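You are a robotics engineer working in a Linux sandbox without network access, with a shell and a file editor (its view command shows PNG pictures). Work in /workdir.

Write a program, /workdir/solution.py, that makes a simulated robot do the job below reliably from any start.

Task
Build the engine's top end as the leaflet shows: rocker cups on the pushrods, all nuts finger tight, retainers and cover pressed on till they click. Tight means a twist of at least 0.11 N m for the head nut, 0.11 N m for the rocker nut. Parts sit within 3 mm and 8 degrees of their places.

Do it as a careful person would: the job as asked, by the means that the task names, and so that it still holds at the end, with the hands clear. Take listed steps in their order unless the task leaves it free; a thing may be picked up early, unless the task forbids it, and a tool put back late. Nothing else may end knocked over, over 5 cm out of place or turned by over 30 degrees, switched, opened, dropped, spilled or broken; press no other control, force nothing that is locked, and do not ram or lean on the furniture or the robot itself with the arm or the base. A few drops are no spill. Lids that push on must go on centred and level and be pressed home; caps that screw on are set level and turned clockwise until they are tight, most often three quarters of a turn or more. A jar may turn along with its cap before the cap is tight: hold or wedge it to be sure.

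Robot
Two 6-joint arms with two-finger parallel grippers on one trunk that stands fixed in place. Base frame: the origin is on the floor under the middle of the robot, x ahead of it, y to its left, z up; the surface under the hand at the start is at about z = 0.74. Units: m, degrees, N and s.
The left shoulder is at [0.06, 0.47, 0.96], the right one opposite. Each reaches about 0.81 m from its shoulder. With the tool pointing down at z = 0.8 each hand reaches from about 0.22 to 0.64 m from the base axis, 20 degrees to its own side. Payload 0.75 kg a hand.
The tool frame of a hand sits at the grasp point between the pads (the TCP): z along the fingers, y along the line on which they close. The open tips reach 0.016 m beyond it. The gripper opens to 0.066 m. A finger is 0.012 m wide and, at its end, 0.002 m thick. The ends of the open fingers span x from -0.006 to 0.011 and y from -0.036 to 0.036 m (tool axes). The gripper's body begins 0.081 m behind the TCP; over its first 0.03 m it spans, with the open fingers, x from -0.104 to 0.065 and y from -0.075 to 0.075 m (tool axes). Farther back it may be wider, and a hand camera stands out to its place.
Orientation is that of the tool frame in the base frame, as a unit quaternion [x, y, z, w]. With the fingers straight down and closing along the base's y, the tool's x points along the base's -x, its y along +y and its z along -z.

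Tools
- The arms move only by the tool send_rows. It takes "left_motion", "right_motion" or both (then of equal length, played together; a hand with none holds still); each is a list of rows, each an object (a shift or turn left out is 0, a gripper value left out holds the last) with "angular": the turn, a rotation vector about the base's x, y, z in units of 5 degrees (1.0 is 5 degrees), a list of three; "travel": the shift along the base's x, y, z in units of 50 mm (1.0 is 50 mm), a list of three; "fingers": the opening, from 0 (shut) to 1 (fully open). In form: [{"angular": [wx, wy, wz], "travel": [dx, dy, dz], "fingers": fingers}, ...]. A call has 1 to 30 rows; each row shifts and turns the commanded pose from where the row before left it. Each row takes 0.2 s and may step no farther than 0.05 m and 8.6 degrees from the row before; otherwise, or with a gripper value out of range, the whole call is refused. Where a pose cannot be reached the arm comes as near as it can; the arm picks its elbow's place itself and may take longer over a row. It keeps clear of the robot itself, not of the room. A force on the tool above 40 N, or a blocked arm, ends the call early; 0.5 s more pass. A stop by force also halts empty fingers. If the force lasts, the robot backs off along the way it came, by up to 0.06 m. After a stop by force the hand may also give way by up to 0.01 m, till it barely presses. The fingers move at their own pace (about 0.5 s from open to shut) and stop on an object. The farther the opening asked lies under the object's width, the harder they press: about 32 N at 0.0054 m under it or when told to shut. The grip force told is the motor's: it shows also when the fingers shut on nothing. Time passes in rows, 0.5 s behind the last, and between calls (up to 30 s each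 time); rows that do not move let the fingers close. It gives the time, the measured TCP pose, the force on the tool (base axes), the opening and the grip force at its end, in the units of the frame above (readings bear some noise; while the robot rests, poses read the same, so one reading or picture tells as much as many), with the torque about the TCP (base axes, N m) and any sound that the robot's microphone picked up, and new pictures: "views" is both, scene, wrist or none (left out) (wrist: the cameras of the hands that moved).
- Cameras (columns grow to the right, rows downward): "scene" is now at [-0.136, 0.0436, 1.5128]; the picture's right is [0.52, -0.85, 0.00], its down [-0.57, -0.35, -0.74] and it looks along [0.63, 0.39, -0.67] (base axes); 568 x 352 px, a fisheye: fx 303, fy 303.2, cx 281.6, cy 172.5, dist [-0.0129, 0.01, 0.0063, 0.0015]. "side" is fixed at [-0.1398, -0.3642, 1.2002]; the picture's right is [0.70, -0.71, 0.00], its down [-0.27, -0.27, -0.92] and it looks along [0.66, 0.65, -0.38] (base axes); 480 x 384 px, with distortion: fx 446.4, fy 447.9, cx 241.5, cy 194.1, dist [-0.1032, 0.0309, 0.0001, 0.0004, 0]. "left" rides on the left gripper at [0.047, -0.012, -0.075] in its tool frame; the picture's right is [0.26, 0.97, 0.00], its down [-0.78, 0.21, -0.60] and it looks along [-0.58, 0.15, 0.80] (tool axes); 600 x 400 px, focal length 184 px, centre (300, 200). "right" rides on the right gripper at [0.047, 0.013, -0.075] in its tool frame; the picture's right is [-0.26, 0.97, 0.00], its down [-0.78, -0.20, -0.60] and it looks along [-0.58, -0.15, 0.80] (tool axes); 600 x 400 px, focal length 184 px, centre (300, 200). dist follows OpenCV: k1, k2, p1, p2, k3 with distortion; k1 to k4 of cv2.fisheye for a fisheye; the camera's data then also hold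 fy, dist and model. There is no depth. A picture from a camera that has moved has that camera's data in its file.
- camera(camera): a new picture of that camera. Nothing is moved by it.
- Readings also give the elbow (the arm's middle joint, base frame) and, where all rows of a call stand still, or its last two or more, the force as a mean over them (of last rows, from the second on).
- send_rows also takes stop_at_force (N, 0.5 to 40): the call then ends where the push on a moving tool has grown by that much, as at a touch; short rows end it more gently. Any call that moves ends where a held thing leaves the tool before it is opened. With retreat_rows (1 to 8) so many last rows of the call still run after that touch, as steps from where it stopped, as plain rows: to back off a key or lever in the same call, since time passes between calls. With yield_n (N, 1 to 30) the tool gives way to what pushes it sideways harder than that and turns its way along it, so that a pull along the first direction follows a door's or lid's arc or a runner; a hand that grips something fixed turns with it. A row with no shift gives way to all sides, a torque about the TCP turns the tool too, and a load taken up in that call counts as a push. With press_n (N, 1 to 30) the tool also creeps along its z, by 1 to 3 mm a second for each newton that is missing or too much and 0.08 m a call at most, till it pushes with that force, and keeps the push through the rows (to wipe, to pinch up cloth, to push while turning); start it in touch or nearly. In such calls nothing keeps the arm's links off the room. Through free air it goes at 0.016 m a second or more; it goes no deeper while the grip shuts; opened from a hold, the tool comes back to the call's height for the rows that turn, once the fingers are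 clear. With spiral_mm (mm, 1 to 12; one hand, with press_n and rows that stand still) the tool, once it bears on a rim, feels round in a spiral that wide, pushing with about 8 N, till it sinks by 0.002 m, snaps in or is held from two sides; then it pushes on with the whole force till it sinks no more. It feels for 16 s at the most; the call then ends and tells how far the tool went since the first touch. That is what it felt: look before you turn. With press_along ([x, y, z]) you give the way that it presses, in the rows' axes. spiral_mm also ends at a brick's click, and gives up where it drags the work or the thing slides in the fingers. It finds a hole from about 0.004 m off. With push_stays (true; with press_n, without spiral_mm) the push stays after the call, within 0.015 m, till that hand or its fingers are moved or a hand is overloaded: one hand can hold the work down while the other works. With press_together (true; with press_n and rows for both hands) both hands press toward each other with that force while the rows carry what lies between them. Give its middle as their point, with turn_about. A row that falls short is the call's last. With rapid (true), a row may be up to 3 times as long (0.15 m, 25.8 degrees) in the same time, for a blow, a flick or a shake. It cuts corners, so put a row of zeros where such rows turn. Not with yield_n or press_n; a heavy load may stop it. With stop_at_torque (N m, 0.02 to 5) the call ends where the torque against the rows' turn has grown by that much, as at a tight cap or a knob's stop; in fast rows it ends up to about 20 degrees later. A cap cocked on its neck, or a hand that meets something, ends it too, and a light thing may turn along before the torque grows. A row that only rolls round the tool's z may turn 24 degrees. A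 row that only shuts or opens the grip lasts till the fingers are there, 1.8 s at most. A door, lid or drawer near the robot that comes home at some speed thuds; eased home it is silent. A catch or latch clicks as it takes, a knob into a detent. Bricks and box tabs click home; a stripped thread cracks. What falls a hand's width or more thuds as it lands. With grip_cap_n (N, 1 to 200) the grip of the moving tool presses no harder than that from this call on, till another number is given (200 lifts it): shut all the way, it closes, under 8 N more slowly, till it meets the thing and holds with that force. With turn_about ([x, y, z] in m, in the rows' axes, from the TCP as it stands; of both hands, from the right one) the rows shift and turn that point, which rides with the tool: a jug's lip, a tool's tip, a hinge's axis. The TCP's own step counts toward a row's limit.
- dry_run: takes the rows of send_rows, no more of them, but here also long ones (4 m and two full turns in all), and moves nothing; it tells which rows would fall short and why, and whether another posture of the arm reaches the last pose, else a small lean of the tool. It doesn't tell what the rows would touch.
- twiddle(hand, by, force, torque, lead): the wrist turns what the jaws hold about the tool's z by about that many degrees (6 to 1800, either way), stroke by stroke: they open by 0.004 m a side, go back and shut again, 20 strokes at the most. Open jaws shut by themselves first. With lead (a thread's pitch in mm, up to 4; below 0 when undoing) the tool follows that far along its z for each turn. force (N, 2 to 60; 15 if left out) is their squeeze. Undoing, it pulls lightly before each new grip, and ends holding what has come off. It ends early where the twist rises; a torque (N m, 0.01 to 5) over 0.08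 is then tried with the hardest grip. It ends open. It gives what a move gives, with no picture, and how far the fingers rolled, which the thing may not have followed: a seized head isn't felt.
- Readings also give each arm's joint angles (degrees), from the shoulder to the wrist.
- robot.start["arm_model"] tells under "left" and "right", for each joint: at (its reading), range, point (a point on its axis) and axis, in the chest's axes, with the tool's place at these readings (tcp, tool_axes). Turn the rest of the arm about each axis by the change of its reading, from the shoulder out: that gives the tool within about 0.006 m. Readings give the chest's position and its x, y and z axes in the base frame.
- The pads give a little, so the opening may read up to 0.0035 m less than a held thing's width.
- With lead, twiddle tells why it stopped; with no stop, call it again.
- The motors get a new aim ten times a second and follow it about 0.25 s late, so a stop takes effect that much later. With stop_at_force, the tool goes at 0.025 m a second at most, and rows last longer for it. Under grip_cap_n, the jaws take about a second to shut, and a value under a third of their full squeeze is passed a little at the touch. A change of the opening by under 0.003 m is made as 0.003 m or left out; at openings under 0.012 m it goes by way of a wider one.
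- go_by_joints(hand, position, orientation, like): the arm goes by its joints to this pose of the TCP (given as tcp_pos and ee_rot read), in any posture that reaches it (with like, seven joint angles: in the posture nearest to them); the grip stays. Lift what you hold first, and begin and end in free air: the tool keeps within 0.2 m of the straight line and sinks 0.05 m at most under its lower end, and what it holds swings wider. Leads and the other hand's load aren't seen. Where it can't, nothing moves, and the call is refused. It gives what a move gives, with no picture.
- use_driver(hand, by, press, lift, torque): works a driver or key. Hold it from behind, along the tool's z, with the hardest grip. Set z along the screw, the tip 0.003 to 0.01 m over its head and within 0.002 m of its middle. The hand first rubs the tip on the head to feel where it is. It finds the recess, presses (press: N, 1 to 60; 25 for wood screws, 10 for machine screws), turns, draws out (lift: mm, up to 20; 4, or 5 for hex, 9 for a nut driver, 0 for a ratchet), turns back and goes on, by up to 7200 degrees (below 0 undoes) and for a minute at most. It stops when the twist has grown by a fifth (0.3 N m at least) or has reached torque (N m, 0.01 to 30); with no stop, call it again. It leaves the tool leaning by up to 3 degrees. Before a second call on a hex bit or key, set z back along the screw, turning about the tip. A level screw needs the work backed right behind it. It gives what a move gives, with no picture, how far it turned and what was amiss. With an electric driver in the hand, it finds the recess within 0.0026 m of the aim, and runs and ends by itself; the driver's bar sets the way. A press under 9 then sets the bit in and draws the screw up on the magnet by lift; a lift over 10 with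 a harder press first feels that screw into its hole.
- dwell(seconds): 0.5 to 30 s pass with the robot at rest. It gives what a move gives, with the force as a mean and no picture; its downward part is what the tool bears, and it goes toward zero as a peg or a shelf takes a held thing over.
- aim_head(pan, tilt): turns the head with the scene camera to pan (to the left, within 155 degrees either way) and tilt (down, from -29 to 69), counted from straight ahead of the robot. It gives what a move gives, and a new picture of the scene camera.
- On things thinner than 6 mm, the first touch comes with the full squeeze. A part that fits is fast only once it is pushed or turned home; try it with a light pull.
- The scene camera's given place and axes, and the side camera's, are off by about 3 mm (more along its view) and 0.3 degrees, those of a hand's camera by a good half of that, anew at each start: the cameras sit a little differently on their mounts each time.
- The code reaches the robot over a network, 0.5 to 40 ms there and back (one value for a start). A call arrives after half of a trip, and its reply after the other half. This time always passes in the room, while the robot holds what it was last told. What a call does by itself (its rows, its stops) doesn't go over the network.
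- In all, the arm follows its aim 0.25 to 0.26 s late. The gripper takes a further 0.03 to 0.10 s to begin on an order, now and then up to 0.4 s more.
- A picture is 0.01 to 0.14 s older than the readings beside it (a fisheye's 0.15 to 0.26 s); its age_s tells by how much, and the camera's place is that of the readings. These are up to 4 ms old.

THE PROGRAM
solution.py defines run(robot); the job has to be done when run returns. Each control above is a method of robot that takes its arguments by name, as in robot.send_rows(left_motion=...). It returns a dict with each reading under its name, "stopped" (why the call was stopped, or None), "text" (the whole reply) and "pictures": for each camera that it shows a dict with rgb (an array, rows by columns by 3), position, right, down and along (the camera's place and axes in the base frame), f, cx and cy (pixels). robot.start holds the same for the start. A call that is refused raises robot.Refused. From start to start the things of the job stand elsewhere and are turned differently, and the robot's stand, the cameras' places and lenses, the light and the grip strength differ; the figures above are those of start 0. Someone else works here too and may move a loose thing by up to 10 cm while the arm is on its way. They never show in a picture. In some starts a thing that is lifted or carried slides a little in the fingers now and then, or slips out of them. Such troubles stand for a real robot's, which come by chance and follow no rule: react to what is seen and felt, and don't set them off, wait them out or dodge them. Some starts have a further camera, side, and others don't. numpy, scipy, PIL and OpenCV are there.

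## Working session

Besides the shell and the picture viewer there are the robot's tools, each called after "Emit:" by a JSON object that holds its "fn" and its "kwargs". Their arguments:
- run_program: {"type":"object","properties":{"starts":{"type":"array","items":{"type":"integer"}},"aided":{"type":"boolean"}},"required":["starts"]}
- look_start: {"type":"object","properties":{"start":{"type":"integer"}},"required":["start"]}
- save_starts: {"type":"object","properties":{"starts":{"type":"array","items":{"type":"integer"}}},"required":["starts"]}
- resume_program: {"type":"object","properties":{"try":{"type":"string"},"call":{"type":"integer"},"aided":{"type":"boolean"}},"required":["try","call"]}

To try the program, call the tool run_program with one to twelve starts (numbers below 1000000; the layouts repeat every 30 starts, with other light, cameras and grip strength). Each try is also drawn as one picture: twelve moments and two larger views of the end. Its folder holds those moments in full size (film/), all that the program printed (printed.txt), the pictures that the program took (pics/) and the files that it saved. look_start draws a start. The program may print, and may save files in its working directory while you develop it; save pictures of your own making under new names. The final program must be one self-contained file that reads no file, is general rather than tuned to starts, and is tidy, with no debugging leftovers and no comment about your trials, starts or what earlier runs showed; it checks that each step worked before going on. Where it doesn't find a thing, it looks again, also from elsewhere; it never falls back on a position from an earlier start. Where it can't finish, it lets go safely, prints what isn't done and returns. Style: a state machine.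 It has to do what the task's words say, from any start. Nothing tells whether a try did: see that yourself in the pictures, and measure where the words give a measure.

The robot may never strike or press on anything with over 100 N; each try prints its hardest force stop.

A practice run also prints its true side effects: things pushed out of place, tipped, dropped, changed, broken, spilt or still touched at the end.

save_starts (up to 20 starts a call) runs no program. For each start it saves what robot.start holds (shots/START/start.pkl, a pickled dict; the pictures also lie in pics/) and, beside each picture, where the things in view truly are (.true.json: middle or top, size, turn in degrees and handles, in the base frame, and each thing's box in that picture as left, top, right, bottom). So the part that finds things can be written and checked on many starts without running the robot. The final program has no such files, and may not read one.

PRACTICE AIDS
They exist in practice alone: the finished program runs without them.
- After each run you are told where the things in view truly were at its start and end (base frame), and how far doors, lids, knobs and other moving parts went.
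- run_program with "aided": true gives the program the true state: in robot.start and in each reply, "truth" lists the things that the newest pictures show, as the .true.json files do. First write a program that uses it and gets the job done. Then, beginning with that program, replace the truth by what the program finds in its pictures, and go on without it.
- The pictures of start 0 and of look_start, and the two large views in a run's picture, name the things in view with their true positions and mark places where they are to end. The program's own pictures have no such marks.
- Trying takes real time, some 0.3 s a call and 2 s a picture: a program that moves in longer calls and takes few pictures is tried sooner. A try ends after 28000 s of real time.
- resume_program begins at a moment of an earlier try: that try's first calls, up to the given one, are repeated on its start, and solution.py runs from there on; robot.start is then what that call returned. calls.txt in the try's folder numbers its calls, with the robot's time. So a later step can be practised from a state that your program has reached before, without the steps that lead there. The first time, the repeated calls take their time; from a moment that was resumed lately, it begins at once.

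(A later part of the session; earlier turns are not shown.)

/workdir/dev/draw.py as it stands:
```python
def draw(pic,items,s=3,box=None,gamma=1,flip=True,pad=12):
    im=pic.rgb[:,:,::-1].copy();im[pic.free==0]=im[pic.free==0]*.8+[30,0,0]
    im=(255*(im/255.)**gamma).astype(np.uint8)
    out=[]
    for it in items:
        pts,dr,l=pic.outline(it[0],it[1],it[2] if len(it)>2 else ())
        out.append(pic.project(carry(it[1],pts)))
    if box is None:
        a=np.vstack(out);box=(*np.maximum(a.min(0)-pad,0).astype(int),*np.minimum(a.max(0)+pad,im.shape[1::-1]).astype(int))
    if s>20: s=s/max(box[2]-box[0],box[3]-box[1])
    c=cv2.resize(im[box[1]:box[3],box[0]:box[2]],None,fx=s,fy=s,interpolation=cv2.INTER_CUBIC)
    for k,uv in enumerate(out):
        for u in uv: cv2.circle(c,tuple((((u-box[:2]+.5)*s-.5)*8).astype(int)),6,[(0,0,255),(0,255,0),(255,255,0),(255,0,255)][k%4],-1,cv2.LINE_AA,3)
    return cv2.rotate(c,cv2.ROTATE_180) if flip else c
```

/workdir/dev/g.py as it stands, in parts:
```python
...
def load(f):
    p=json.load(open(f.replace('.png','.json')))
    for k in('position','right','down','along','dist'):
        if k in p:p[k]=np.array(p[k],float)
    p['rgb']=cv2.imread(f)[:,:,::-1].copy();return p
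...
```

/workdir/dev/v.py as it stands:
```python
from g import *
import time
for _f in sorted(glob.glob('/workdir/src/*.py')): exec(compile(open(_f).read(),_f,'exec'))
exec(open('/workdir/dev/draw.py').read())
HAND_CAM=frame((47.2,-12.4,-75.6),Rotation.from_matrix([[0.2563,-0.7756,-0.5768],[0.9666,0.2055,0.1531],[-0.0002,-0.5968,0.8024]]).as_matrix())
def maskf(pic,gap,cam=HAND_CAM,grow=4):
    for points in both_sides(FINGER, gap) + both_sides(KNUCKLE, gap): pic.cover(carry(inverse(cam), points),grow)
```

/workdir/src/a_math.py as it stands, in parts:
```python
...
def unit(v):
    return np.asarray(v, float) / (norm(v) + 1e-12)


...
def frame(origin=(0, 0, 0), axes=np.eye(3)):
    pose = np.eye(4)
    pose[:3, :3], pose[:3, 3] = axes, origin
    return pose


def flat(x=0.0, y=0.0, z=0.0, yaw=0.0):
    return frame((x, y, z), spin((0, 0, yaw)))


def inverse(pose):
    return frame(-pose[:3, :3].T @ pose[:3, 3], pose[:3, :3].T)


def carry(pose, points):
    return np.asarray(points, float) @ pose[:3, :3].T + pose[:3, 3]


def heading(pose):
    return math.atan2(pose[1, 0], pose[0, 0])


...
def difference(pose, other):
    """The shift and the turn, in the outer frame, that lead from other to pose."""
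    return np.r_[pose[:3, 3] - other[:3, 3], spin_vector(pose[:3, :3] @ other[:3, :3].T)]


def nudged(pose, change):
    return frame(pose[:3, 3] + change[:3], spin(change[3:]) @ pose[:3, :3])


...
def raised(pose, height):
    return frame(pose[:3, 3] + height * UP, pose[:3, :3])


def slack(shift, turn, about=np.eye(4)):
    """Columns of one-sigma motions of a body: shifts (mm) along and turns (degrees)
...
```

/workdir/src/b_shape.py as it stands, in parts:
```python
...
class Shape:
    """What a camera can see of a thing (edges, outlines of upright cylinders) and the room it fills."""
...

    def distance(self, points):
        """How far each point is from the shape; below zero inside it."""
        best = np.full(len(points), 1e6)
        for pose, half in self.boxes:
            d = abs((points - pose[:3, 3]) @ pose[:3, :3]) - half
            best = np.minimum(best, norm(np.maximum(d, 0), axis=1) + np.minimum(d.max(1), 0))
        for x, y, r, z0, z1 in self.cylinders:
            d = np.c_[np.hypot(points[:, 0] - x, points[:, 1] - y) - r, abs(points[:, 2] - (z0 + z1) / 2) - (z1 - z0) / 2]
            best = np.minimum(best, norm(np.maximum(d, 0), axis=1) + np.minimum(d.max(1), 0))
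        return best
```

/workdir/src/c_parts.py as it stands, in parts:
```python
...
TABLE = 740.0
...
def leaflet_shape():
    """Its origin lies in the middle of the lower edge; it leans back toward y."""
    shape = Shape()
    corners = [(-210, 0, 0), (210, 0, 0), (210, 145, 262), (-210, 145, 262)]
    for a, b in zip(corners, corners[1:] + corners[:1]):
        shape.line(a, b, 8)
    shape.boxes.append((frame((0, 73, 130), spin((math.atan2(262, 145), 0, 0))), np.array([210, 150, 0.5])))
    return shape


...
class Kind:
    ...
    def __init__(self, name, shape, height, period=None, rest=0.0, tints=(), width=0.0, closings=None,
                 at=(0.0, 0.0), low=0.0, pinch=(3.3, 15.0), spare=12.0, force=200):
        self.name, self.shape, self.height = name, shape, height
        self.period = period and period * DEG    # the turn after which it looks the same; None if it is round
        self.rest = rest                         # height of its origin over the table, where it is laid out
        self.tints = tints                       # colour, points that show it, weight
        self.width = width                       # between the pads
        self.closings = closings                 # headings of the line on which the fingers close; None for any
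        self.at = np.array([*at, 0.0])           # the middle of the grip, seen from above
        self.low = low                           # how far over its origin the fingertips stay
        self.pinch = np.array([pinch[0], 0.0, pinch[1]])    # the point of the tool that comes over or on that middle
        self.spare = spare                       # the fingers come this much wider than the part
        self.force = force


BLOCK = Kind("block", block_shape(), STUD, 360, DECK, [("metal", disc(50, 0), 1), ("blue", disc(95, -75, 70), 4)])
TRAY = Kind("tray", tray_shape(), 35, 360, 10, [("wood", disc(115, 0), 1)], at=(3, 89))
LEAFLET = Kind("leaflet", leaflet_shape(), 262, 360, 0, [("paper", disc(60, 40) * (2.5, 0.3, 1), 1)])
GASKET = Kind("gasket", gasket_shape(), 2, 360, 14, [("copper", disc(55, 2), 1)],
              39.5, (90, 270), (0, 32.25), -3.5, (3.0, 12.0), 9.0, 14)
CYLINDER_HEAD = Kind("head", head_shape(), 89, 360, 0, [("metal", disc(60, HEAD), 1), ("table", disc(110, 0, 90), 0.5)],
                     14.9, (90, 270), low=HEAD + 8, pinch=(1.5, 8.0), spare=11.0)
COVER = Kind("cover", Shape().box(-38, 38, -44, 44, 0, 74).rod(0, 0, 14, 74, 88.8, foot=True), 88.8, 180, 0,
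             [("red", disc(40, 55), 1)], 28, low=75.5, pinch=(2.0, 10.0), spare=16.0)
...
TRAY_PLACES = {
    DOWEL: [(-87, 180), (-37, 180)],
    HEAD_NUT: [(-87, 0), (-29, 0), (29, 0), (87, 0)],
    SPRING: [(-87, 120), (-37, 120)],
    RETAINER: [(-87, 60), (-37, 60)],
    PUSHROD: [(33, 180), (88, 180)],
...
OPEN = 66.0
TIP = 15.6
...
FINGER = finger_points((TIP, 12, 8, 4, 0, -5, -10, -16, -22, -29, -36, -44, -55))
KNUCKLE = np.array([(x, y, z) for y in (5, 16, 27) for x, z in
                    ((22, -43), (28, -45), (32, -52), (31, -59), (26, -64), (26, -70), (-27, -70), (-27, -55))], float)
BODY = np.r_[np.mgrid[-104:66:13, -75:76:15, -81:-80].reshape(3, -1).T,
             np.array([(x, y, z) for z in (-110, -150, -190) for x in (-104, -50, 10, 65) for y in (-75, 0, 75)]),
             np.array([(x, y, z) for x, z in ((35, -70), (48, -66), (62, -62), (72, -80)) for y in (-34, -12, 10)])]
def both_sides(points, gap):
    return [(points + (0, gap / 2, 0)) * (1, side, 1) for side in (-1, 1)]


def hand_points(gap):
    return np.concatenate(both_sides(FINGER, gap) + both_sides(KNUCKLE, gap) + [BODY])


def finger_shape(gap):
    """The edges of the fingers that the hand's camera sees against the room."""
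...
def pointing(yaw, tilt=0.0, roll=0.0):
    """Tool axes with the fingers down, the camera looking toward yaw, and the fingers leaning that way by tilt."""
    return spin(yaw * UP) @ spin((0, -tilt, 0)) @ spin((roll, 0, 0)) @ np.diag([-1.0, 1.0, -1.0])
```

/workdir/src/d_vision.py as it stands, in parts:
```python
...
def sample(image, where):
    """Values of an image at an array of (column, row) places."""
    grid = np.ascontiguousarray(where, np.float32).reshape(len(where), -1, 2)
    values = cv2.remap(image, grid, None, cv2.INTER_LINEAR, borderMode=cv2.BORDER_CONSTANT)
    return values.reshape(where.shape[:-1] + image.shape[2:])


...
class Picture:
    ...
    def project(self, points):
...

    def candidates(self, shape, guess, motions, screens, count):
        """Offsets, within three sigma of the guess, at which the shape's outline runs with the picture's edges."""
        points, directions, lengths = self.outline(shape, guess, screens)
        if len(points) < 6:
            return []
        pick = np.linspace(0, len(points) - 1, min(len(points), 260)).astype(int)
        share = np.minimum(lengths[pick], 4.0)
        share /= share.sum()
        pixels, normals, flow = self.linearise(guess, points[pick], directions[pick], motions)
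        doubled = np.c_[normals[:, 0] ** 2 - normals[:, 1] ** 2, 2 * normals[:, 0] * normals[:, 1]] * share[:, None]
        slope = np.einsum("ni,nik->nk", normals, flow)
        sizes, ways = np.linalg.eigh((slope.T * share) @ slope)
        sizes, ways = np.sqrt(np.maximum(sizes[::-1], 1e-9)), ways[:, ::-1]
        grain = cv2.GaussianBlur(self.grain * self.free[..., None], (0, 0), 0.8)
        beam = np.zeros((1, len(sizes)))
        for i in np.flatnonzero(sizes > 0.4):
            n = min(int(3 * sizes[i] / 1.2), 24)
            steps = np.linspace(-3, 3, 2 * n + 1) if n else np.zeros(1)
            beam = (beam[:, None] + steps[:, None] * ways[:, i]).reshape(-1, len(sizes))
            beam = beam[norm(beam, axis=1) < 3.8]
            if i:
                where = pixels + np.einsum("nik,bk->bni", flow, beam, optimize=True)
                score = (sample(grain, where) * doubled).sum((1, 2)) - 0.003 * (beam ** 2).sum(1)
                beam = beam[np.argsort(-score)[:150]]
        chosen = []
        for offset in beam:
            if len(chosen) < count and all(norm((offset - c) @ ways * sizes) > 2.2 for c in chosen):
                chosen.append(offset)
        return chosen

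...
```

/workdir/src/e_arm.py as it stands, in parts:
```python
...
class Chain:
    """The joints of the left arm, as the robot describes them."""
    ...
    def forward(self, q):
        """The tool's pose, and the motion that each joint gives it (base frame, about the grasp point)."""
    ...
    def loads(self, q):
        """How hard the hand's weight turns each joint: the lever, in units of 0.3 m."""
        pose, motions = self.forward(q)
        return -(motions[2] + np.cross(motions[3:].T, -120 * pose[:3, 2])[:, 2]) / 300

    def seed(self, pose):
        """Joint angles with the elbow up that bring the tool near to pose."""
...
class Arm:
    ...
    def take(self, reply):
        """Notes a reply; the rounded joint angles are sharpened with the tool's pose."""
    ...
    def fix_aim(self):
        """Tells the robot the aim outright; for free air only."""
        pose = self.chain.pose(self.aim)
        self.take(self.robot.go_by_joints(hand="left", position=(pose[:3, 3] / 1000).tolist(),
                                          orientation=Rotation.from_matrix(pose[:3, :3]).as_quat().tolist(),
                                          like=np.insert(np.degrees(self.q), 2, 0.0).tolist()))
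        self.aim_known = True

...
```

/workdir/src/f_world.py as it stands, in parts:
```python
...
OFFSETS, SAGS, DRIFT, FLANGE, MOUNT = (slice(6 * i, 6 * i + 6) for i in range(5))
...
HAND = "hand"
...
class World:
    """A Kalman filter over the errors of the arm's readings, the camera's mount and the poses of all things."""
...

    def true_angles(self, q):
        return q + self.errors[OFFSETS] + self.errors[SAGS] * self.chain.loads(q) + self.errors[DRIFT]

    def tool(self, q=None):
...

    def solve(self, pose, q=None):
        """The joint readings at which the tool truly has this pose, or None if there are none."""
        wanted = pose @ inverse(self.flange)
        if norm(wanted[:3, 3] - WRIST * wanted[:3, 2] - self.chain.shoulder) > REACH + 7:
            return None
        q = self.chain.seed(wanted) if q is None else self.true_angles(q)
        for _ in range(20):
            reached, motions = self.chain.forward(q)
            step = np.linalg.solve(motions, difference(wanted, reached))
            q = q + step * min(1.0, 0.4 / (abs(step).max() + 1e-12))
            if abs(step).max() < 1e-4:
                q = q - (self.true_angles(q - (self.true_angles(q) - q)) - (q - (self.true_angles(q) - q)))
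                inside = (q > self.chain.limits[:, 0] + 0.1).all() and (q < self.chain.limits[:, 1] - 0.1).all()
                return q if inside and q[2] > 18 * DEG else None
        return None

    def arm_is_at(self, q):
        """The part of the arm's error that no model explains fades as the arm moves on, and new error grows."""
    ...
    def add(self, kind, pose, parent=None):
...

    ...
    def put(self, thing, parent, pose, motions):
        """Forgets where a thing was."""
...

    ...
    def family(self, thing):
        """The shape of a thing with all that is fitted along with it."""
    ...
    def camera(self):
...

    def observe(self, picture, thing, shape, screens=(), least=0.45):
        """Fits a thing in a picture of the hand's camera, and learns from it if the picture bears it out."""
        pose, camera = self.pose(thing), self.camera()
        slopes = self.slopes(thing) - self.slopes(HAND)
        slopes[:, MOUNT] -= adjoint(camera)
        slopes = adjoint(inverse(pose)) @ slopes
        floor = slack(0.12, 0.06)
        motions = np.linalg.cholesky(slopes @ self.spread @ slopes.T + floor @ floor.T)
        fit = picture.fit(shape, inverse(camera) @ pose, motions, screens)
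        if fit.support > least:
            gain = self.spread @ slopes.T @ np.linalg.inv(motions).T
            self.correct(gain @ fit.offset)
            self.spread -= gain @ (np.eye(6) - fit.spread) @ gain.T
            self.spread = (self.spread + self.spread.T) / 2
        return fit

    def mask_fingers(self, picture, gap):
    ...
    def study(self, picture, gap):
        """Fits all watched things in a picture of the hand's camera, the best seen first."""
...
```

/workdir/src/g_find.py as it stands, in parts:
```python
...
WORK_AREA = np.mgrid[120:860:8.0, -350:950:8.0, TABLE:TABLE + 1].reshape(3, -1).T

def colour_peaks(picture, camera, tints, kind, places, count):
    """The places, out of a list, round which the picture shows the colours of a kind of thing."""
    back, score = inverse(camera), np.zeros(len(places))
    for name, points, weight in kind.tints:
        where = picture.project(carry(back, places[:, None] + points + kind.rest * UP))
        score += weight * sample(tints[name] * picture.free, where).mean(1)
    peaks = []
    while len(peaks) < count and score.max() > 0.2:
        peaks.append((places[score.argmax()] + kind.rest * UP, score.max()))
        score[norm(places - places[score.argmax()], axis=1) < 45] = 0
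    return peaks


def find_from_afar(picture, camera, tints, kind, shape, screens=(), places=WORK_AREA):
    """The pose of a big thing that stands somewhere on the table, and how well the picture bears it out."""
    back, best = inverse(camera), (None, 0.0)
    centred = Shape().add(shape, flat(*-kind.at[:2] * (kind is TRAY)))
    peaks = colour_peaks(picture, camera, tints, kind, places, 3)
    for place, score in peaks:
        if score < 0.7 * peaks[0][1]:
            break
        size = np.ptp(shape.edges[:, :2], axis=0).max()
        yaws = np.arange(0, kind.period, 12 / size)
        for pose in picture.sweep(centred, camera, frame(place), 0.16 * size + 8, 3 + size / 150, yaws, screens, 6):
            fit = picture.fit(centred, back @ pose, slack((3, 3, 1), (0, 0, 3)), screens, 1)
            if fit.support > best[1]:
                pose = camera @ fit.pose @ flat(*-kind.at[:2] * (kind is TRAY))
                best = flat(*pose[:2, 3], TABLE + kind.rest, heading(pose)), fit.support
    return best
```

View /workdir/tmp/m.png

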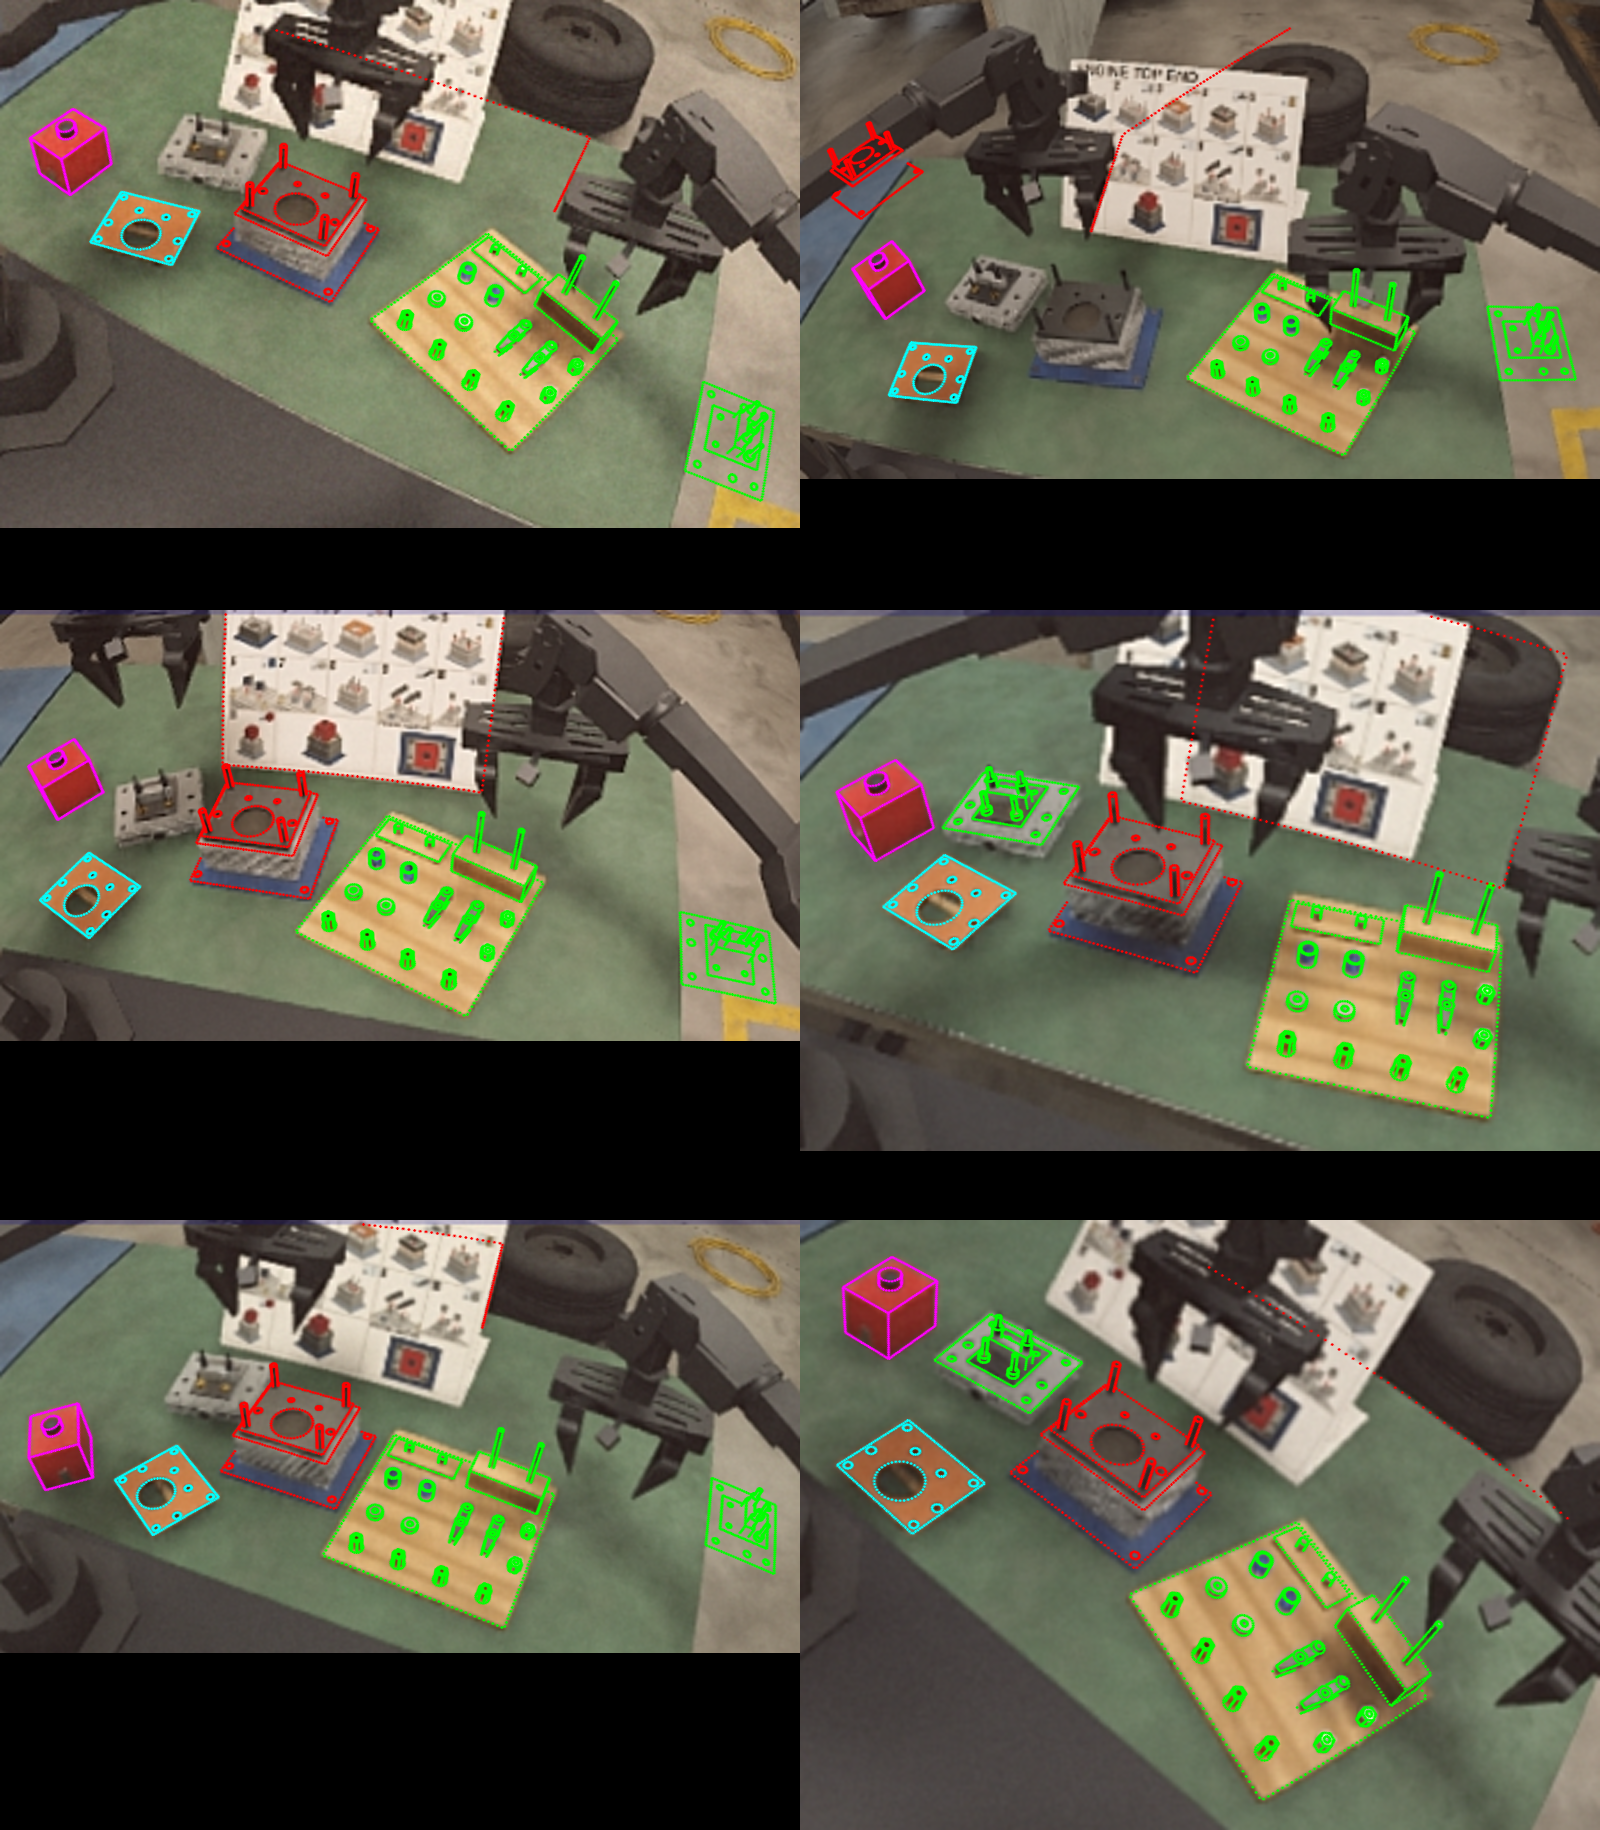

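```bash
cd /workdir/src; python3 - <<'E'
s=open('g_find.py').read()
s=s.replace('''def colour_peaks(''','''def table_places(picture, camera, tints):
    """The places of the work area that lie within the outline of the table's top."""
    green = sample(tints["table"], picture.project(carry(inverse(camera), WORK_AREA))[:, None])[:, 0] > 0.6
    grid = green.reshape(len(np.unique(WORK_AREA[:, 0])), -1).astype(np.uint8)
    grid = cv2.morphologyEx(grid, cv2.MORPH_OPEN, np.ones((4, 4), np.uint8))
    if not grid.any():
        return WORK_AREA
    cv2.fillConvexPoly(grid, cv2.convexHull(cv2.findNonZero(grid)), 1)
    return WORK_AREA[cv2.erode(grid, np.ones((5, 5), np.uint8)).ravel() > 0]


def colour_peaks(''')
s=s.replace("screens=(), places=WORK_AREA):","screens, places):")
s=s.replace("yaws = np.arange(0, kind.period, 12 / size)","yaws = np.arange(-120 * DEG, -60 * DEG, 0.03) if kind is LEAFLET else np.arange(0, kind.period, 14 / size)")
s=s.replace("0.16 * size + 8, 3 + size / 150, yaws, screens, 6)","150 if kind is LEAFLET else 0.1 * size + 12, 3 + size / 150, yaws, screens, 6)")
open('g_find.py','w').write(s)
s=open('c_parts.py').read()
s=s.replace("frame((0, 73, 130), spin","frame((0, 75, 129), spin")
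s=s.replace('''def hand_points(gap):
    return np.concatenate(both_sides(FINGER, gap) + both_sides(KNUCKLE, gap) + [BODY])
''','''def hand_points(gap):
    """Points all over the hand, and the room that each of them stands for."""
    points = np.concatenate(both_sides(FINGER, gap) + both_sides(KNUCKLE, gap) + [BODY])
    return points, np.interp(points[:, 2], (-70, -36, 0), (10, 3, 0))
''')
open('c_parts.py','w').write(s)
s=open('b_shape.py').read()
s=s.replace('''    def distance(''','''    def skin(self):
        """Points on the edges of its solids."""
        points = [np.zeros((0, 3))]
        for pose, half in self.boxes:
            grid = np.stack(np.meshgrid(*[np.linspace(-h, h, int(h / 8) + 2) for h in half]), -1).reshape(-1, 3)
            points.append(carry(pose, grid[(abs(grid) > half - 1e-6).sum(1) >= 2]))
        a = np.arange(8) * math.pi / 4
        for x, y, r, z0, z1 in self.cylinders:
            points += [np.c_[x + r * np.cos(a), y + r * np.sin(a), 0 * a + z] for z in np.linspace(z0, z1, int((z1 - z0) / 15) + 2)]
        return np.concatenate(points)

    def distance(''')
open('b_shape.py','w').write(s)
s=open('f_world.py').read()
s=s.replace("q = q - (self.true_angles(q - (self.true_angles(q) - q)) - (q - (self.true_angles(q) - q)))","q = q - self.angle_errors(q - self.angle_errors(q))")
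s=s.replace('''    def true_angles(self, q):
        return q + self.errors[OFFSETS] + self.errors[SAGS] * self.chain.loads(q) + self.errors[DRIFT]
''','''    def angle_errors(self, q):
        return self.errors[OFFSETS] + self.errors[SAGS] * self.chain.loads(q) + self.errors[DRIFT]

    def true_angles(self, q):
        return q + self.angle_errors(q)
''')
open('f_world.py','w').write(s)
E
cat > h_hand.py <<'E'
# ------------------------------------------------------------------ moving the hand among the things


class Trouble(Exception):
    """A step did not work out."""


class Room:
    """All that the hand may run into."""

    def __init__(self, world, without=()):
        self.items = [(thing.kind.shape, inverse(world.pose(thing)), norm(thing.kind.skin, axis=1).max())
                      for thing in world.things if thing.parent != HAND and thing not in without]

    def clearance(self, points, sizes=0.0, enough=30.0):
        sizes = np.broadcast_to(sizes, len(points))
        least = min(enough, (points[:, 2] - TABLE - sizes).min())
        for shape, back, radius in self.items:
            local = carry(back, points)
            near = norm(local, axis=1) - sizes < radius + least
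            if near.any():
                least = min(least, (shape.distance(local[near]) - sizes[near]).min())
        return least


class Hand:
    """The left hand: it goes to true poses, and looks."""

    def __init__(self, robot):
        self.robot = robot
        self.arm = Arm(robot)
        self.world = World(self.arm.chain, robot.start)
        self.picture = None

    @property
    def held(self):
        return next((thing for thing in self.world.things if thing.parent == HAND), None)

    def note(self, look):
        """Takes in the arm's newest reply."""
        self.world.arm_is_at(self.arm.q)
        if look:
            data = self.arm.reply.get("pictures", {}).get("left") or self.robot.camera(camera="left")["pictures"]["left"]
            self.picture = Picture(data)
            self.world.study(self.picture, self.arm.gap)

    def follow(self, path, opening=None, look=False, free=True):
        done = self.arm.follow(path, opening, look, free)
        self.note(look)
        return done

    def fingers(self, opening, look=False, **options):
        self.arm.fingers(opening, look, **options)
        self.note(look)

    def straight_path(self, start, goal, q, step):
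        change = difference(goal, start)
        count = int(max(norm(change[:3]) / step, norm(change[3:]) / (6 * DEG))) + 1
        path = []
        for share in np.arange(1, count + 1) / count:
            q = self.world.solve(nudged(start, share * change), q)
            if q is None:
                return None
            path.append(q)
        return path

    def line(self, goal, step=8.0, point=(0, 0, TIP), still=0.7, **options):
        """Goes straight to goal. Wrist joints that would turn by less than `still` degrees stay at rest, since they
        move in jerks; the arm's big joints then bring the given point of the tool to its place."""
        world, now = self.world, self.arm.q
        path = self.straight_path(world.tool(), goal, now, step)
        if path is None:
            raise Trouble("a pose is out of reach")
        resting = abs(path[-1] - now) < np.radians([0, 0, 0, still, still, still])
        for q in path:
            wanted = carry(world.tool(q), point)
            q[resting] = now[resting]
            for _ in range(2):
                pose, motions = world.chain.forward(world.true_angles(q))
                place = carry(pose @ world.flange, point)
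                slope = motions[:3, :3] + np.cross(motions[3:, :3].T, place - pose[:3, 3]).T
                q[:3] += np.linalg.solve(slope.T @ slope + 25 * np.eye(3), slope.T @ (wanted - place))
        path = np.array(path)
        idle = abs(path - now).max(0) < 0.025 * DEG
        path[:, idle] = now[idle]
        return self.follow(path, **options)

    def drawn_in(self, pose):
        """The pose, drawn toward the shoulder as far as it takes to reach it."""
        away = pose[:3, 3] - WRIST * pose[:3, 2] - self.world.chain.shoulder
        allowed = math.sqrt(max((REACH - 16) ** 2 - away[2] ** 2, 0))
        return frame(pose[:3, 3] - unit(away * (1, 1, 0)) * max(0.0, norm(away[:2]) - allowed), pose[:3, :3])

    def body(self, gap):
        points, sizes = hand_points(gap)
        if self.held:
            skin = carry(self.held.pose, self.held.kind.skin)
            points, sizes = np.r_[points, skin], np.r_[sizes, np.zeros(len(skin))]
        return points, sizes

    def travel(self, goal, opening=None, look=True):
        """Goes to goal over everything: up, across and down, no higher than it has to."""
        world, room = self.world, Room(self.world)
        start, first, last = world.tool(), self.arm.q, world.solve(goal)
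        if last is None:
            raise Trouble("a pose is out of reach")
        points, sizes = self.body(max(self.arm.gap, opening or 0))

        def clearance(q):
            return room.clearance(carry(world.tool(q), points), sizes)

        ends, best = (clearance(first), clearance(last)), (-1e9, None)
        low, high = sorted((start[2, 3], goal[2, 3]))
        for level in [low] + list(np.arange(high, max(high, TABLE + 340) + 1, 20)):
            corners = [first]
            for pose, q in ((start, first), (goal, last)):
                corners.append(world.solve(self.drawn_in(raised(pose, level - pose[2, 3])), q) if level > pose[2, 3] + 1 else q)
            if any(q is None for q in corners):
                continue
            path, way = self.timed(corners + [last])
            wanted = np.minimum(18, np.minimum(ends[0] - 1.5 + 0.25 * way, ends[1] - 1.5 + 0.25 * (way[-1] - way)))
            spare = min(clearance(q) - need for q, need in zip(path, wanted))
            if spare > best[0]:
                best = spare, path
            if spare > 0:
                break
        if best[0] < -12:
            raise Trouble("there is no free way")
        if not self.follow(best[1], opening, look):
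            raise Trouble("the arm was stopped on its way")

    def timed(self, corners):
        """Rows through a list of joint angles, slow at the corners; and the way covered at each row."""
        path, way = [], [0.0]
        for a, b in zip(corners, corners[1:]):
            change = difference(self.world.chain.pose(b), self.world.chain.pose(a))
            length = max(norm(change[:3]), 4.0 * abs(b - a).max() / DEG)
            if length > 0.5:
                count = int(length / 24 + 2.2)
                shares = (1 - np.cos(np.arange(1, count + 1) * math.pi / count)) / 2
                path += [a + share * (b - a) for share in shares]
                way += list(way[-1] + shares * length)
        return (path, np.array(way[1:])) if path else ([corners[-1]], np.zeros(1))
E
sed -i 's/^        self.name, self.shape, self.height = name, shape, height/&\n        self.skin = shape.skin()/' c_parts.py
cat > i_survey.py <<'E'
# ------------------------------------------------------------------ the first look round

RIGHT_REST = (300.0, -400.0, 1060.0)
LOOKOUT = frame((290, 500, 1080), pointing(0))


class Survey:
    """Finds the kit with the head's camera, and then gauges the arm against it with the hand's camera."""

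    def __init__(self, robot, hand):
        self.robot, self.hand, self.world = robot, hand, hand.world

    def clear_view(self):
        start, arm = self.robot.start, self.hand.arm
        shift = np.array(RIGHT_REST) - np.array(start["right_tcp_pos"]) * 1000
        count = int(norm(shift) / 30) + 1
        rise = [{"travel": [0, 0, max(shift[2], 0) / 200]}] * 4
        shift[2] = min(shift[2], 0)
        arm.take(self.robot.send_rows(right_motion=rise + [{"travel": (shift / count / 50).tolist()}] * count, views="none"))
        arm.fix_aim()
        self.hand.note(False)
        self.hand.follow(self.hand.timed([arm.q, self.world.solve(LOOKOUT)])[0], OPEN)

    def scene(self, pan=28.0, tilt=48.0):
        picture = Picture(self.robot.aim_head(pan=pan, tilt=tilt)["pictures"]["scene"])
        tints = picture.tints(carry(inverse(picture.pose), WORK_AREA[abs(WORK_AREA[:, :2] - (450, 350)).max(1) < 220]))
        return picture, tints, table_places(picture, picture.pose, tints)

    def find_kit(self):
        world, kit = self.world, {}
        for kind in (BLOCK, TRAY, GASKET, COVER, LEAFLET, CYLINDER_HEAD):
            kit[kind] = [world.add(kind, np.eye(4))]
        for kind, places in TRAY_PLACES.items():
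            kit[kind] = [world.add(kind, flat(x, y), kit[TRAY][0]) for x, y in places]
        missing, screens = [kit[kind][0] for kind in kit if kind.tints], []
        for pan, tilt in ((28, 48), (40, 52), (15, 44)):
            picture, tints, places = self.scene(pan, tilt)
            for thing in list(missing):
                seen = [(shape, inverse(picture.pose) @ pose) for shape, pose in screens]
                pose, support = find_from_afar(picture, picture.pose, tints, thing.kind, world.family(thing), seen, places)
                if support > 0.3:
                    world.put(thing, None, pose, slack((6, 6, 1), (0.1, 0.1, 1.5)))
                    thing.watched = thing.kind is not LEAFLET
                    screens.append((world.family(thing), pose))
                    missing.remove(thing)
            if not missing:
                return kit
        for thing in missing:
            if thing.kind is not LEAFLET:
                raise Trouble(f"the {thing.kind.name} is nowhere to be seen")
            world.things.remove(thing)
        return kit

    def gauge_camera(self):
        """Sees where the fingers are in the hand's picture."""
        world = self.world
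        picture = Picture(self.robot.camera(camera="left")["pictures"]["left"])
        world.observe(picture, HAND, finger_shape(self.hand.arm.gap), least=0.3)

    def gauge_arm(self, kit):
        world, hand = self.world, self.hand
        block, tray = world.pose(kit[BLOCK][0])[:3, 3], carry(world.pose(kit[TRAY][0]), (0, 60, 0))
        hand.travel(frame((block[0] - 30, block[1], TABLE + 300), pointing(0)), look=False)
        picture = Picture(self.robot.camera(camera="left")["pictures"]["left"])
        world.mask_fingers(picture, hand.arm.gap)
        everything = Shape()
        for thing in world.things:
            if thing.watched:
                everything.add(world.family(thing), world.pose(thing))
        world.observe(picture, None, everything, least=0.25, blur=(4, 0.5), count=10)
        world.study(picture, hand.arm.gap)
E
python3 - <<'E'
s=open('f_world.py').read()
s=s.replace("screens=(), least=0.45):","screens=(), least=0.45, blur=(0.12, 0.06), count=4):").replace("floor = slack(0.12, 0.06)","floor = slack(*blur, inverse(pose) @ self.tool()) if thing is None else slack(*blur)").replace("motions, screens)\n        if fit.support","motions, screens, count)\n        if fit.support")
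open('f_world.py','w').write(s)
E
cd ../dev; cat > rec.py <<'E'
"""Development only: records calls, so that a try can be gone through again offline."""
import pickle,os,time,traceback,glob,json,cv2,numpy as np
class Rec:
    def __init__(s,robot):
        s._r=robot;s.start=robot.start;s.Refused=robot.Refused;s.n=0;s._f=open('calls.pkl','wb');s._put('start',{},robot.start)
    def _put(s,name,kw,r):
        if isinstance(r,dict):
            r=dict(r);r['pictures']={k:{**p,'rgb':cv2.imencode('.png',np.asarray(p['rgb']),[cv2.IMWRITE_PNG_COMPRESSION,1])[1]} for k,p in (r.get('pictures') or {}).items()}
        pickle.dump((name,kw,r),s._f);s._f.flush()
    def __getattr__(s,name):
        def call(**kw):
            s.n+=1
            try: r=getattr(s._r,name)(**kw)
            except s.Refused as e: s._put(name,kw,str(e));raise
            s._put(name,kw,r);s.last=r;return r
        return call
def read(d,pics=True):
    out=[];f=open(d+'/calls.pkl','rb')
    while True:
        try: c=pickle.load(f)
        except EOFError: return out
        out.append(c)
def unpack(r):
    return {**r,'pictures':{k:{**p,'rgb':cv2.imdecode(p['rgb'],1)} for k,p in r['pictures'].items()}}
class End(BaseException): pass
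class Play:
    class Refused(Exception): pass
    def __init__(s,d,upto=10**9): s.c=read(d);s.start=unpack(s.c[0][2]);s.n=0;s.upto=upto
    def __getattr__(s,name):
        def call(**kw):
            s.n+=1
            if s.n>=len(s.c) or s.n>s.upto: raise End
            nm,k,r=s.c[s.n]
            if nm!=name: print('DIVERGED',s.n,nm,name);raise End
            if isinstance(r,str): raise s.Refused(r)
            s.last=unpack(r);return s.last
        return call
E
cat > x1.py <<'E'
from v import *
from rec import *
def show(hand,tag,goal=None):
    w=hand.world;a=hand.arm
    e='' if goal is None else ' err %s %s'%(difference(w.tool(),goal)[:3].round(1),(difference(w.tool(),goal)[3:]/DEG).round(1))
    print(hand.robot.n,tag,'t%.0f'%a.reply['t'],{t.kind.name:round(float(t.support),2) for t in w.things if t.watched and t.support is not None},e,'lead',((a.aim-a.q)/DEG).round(2))
def run(robot):
    robot=Rec(robot)
    hand=Hand(robot);sv=Survey(robot,hand);w=hand.world
    sv.clear_view();kit=sv.find_kit();sv.gauge_camera();sv.gauge_arm(kit);show(hand,'first')
    B=w.pose(kit[BLOCK][0]);T=w.pose(kit[TRAY][0]);rng=np.random.default_rng(1)
    for i in range(36):
        room=Room(w);pts,sz=hand.body(66)
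        while True:
            if i%12<8: p=carry(B,(rng.uniform(-60,60),rng.uniform(-20,60),rng.uniform(70,130)));yaw=rng.uniform(-100,100);tilt=rng.choice([0,0,rng.uniform(-10,35)])
            else: p=carry(T,(rng.uniform(-90,90),rng.uniform(30,170),rng.uniform(60,130)));yaw=rng.uniform(-80,0);tilt=rng.uniform(0,35)
            g=frame(p,pointing(yaw*DEG,tilt*DEG))
            if w.solve(g) is not None and w.solve(raised(g,-10)) is not None and room.clearance(carry(raised(g,-10),pts),sz)>20: break
        hand.travel(g,look=False);pre=w.tool();hand.note(True);d=difference(w.tool(),pre);show(hand,'travel innov %s %s'%(d[:3].round(1),(d[3:]/DEG).round(2)),g)
        if i%3==2:
            g=raised(g,-10);hand.line(g,4);show(hand,' down',g)
            for k in range(3): hand.line(g,4,still=1.5);show(hand,' fix',g);print('     tip',(carry(w.tool(),(0,0,TIP))-carry(g,(0,0,TIP))).round(2))
    print((w.errors/DEG).reshape(3,6).round(2),difference(w.flange,np.eye(4)),(hand.arm.stiction.terms/DEG).round(2))
    for k in kit:
        if k.tints:print(k.name,w.pose(kit[k][0])[:3,3].round(1),heading(w.pose(kit[k][0]))/DEG)
E
cat > ../solution.py <<'E'
import sys
sys.path.insert(0,'/workdir/dev')
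from x1 import run
E
cat > t8.py <<'E'
from v import *
st=pickle.load(open('../shots/23/start.pkl','rb'))
c=Chain(st);w=World(c,st)
for g in(LOOKOUT,frame((500,100,800),pointing(-.7,.5)),frame((450,340,900),pointing(1.5,0)),frame((450,340,900),pointing(-1.9,0.3))):
    t=time.time();q=w.solve(g);print(c.seed(g)/DEG,q/DEG,difference(w.tool(q),g).round(3),time.time()-t,c.loads(q))
E
python3 t8.py
```

```text
[ -7.425  -24.6168 109.8181   0.      94.7986  -7.425 ] [ -7.4127 -23.8717 109.758   -0.0101  94.1607  -7.4568] [ 0. -0.  0. -0.  0.  0.] 0.0014965534210205078 [-0.      0.7738  0.997   0.0003 -0.0004 -0.    ]
[40.0361 39.1114 86.7199  0.     54.1687 -0.0709] [40.0392 39.6884 86.5308  0.0682 25.1802 -0.1679] [-0.  0.  0.  0. -0.  0.] 0.0013484954833984375 [-0.      1.725   0.9337  0.      0.127   0.    ]
[ 18.4261  15.6872  99.679    0.      64.6338 104.3698] [ 18.4044  16.3258  99.6105   0.0444  64.0523 104.2837] [-0. -0.  0. -0. -0.  0.] 0.0011167526245117188 [-0.      1.371   0.8994 -0.0004  0.0001 -0.    ]
[ 10.2574  17.2203  99.23     0.      63.5496 -98.6045] [  10.289    17.8439   99.1631   18.4893   66.7484 -106.5299] [-0.  0.  0.  0. -0.  0.] 0.0012867450714111328 [-0.      1.3748  0.8794 -0.0686 -0.022   0.    ]
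```

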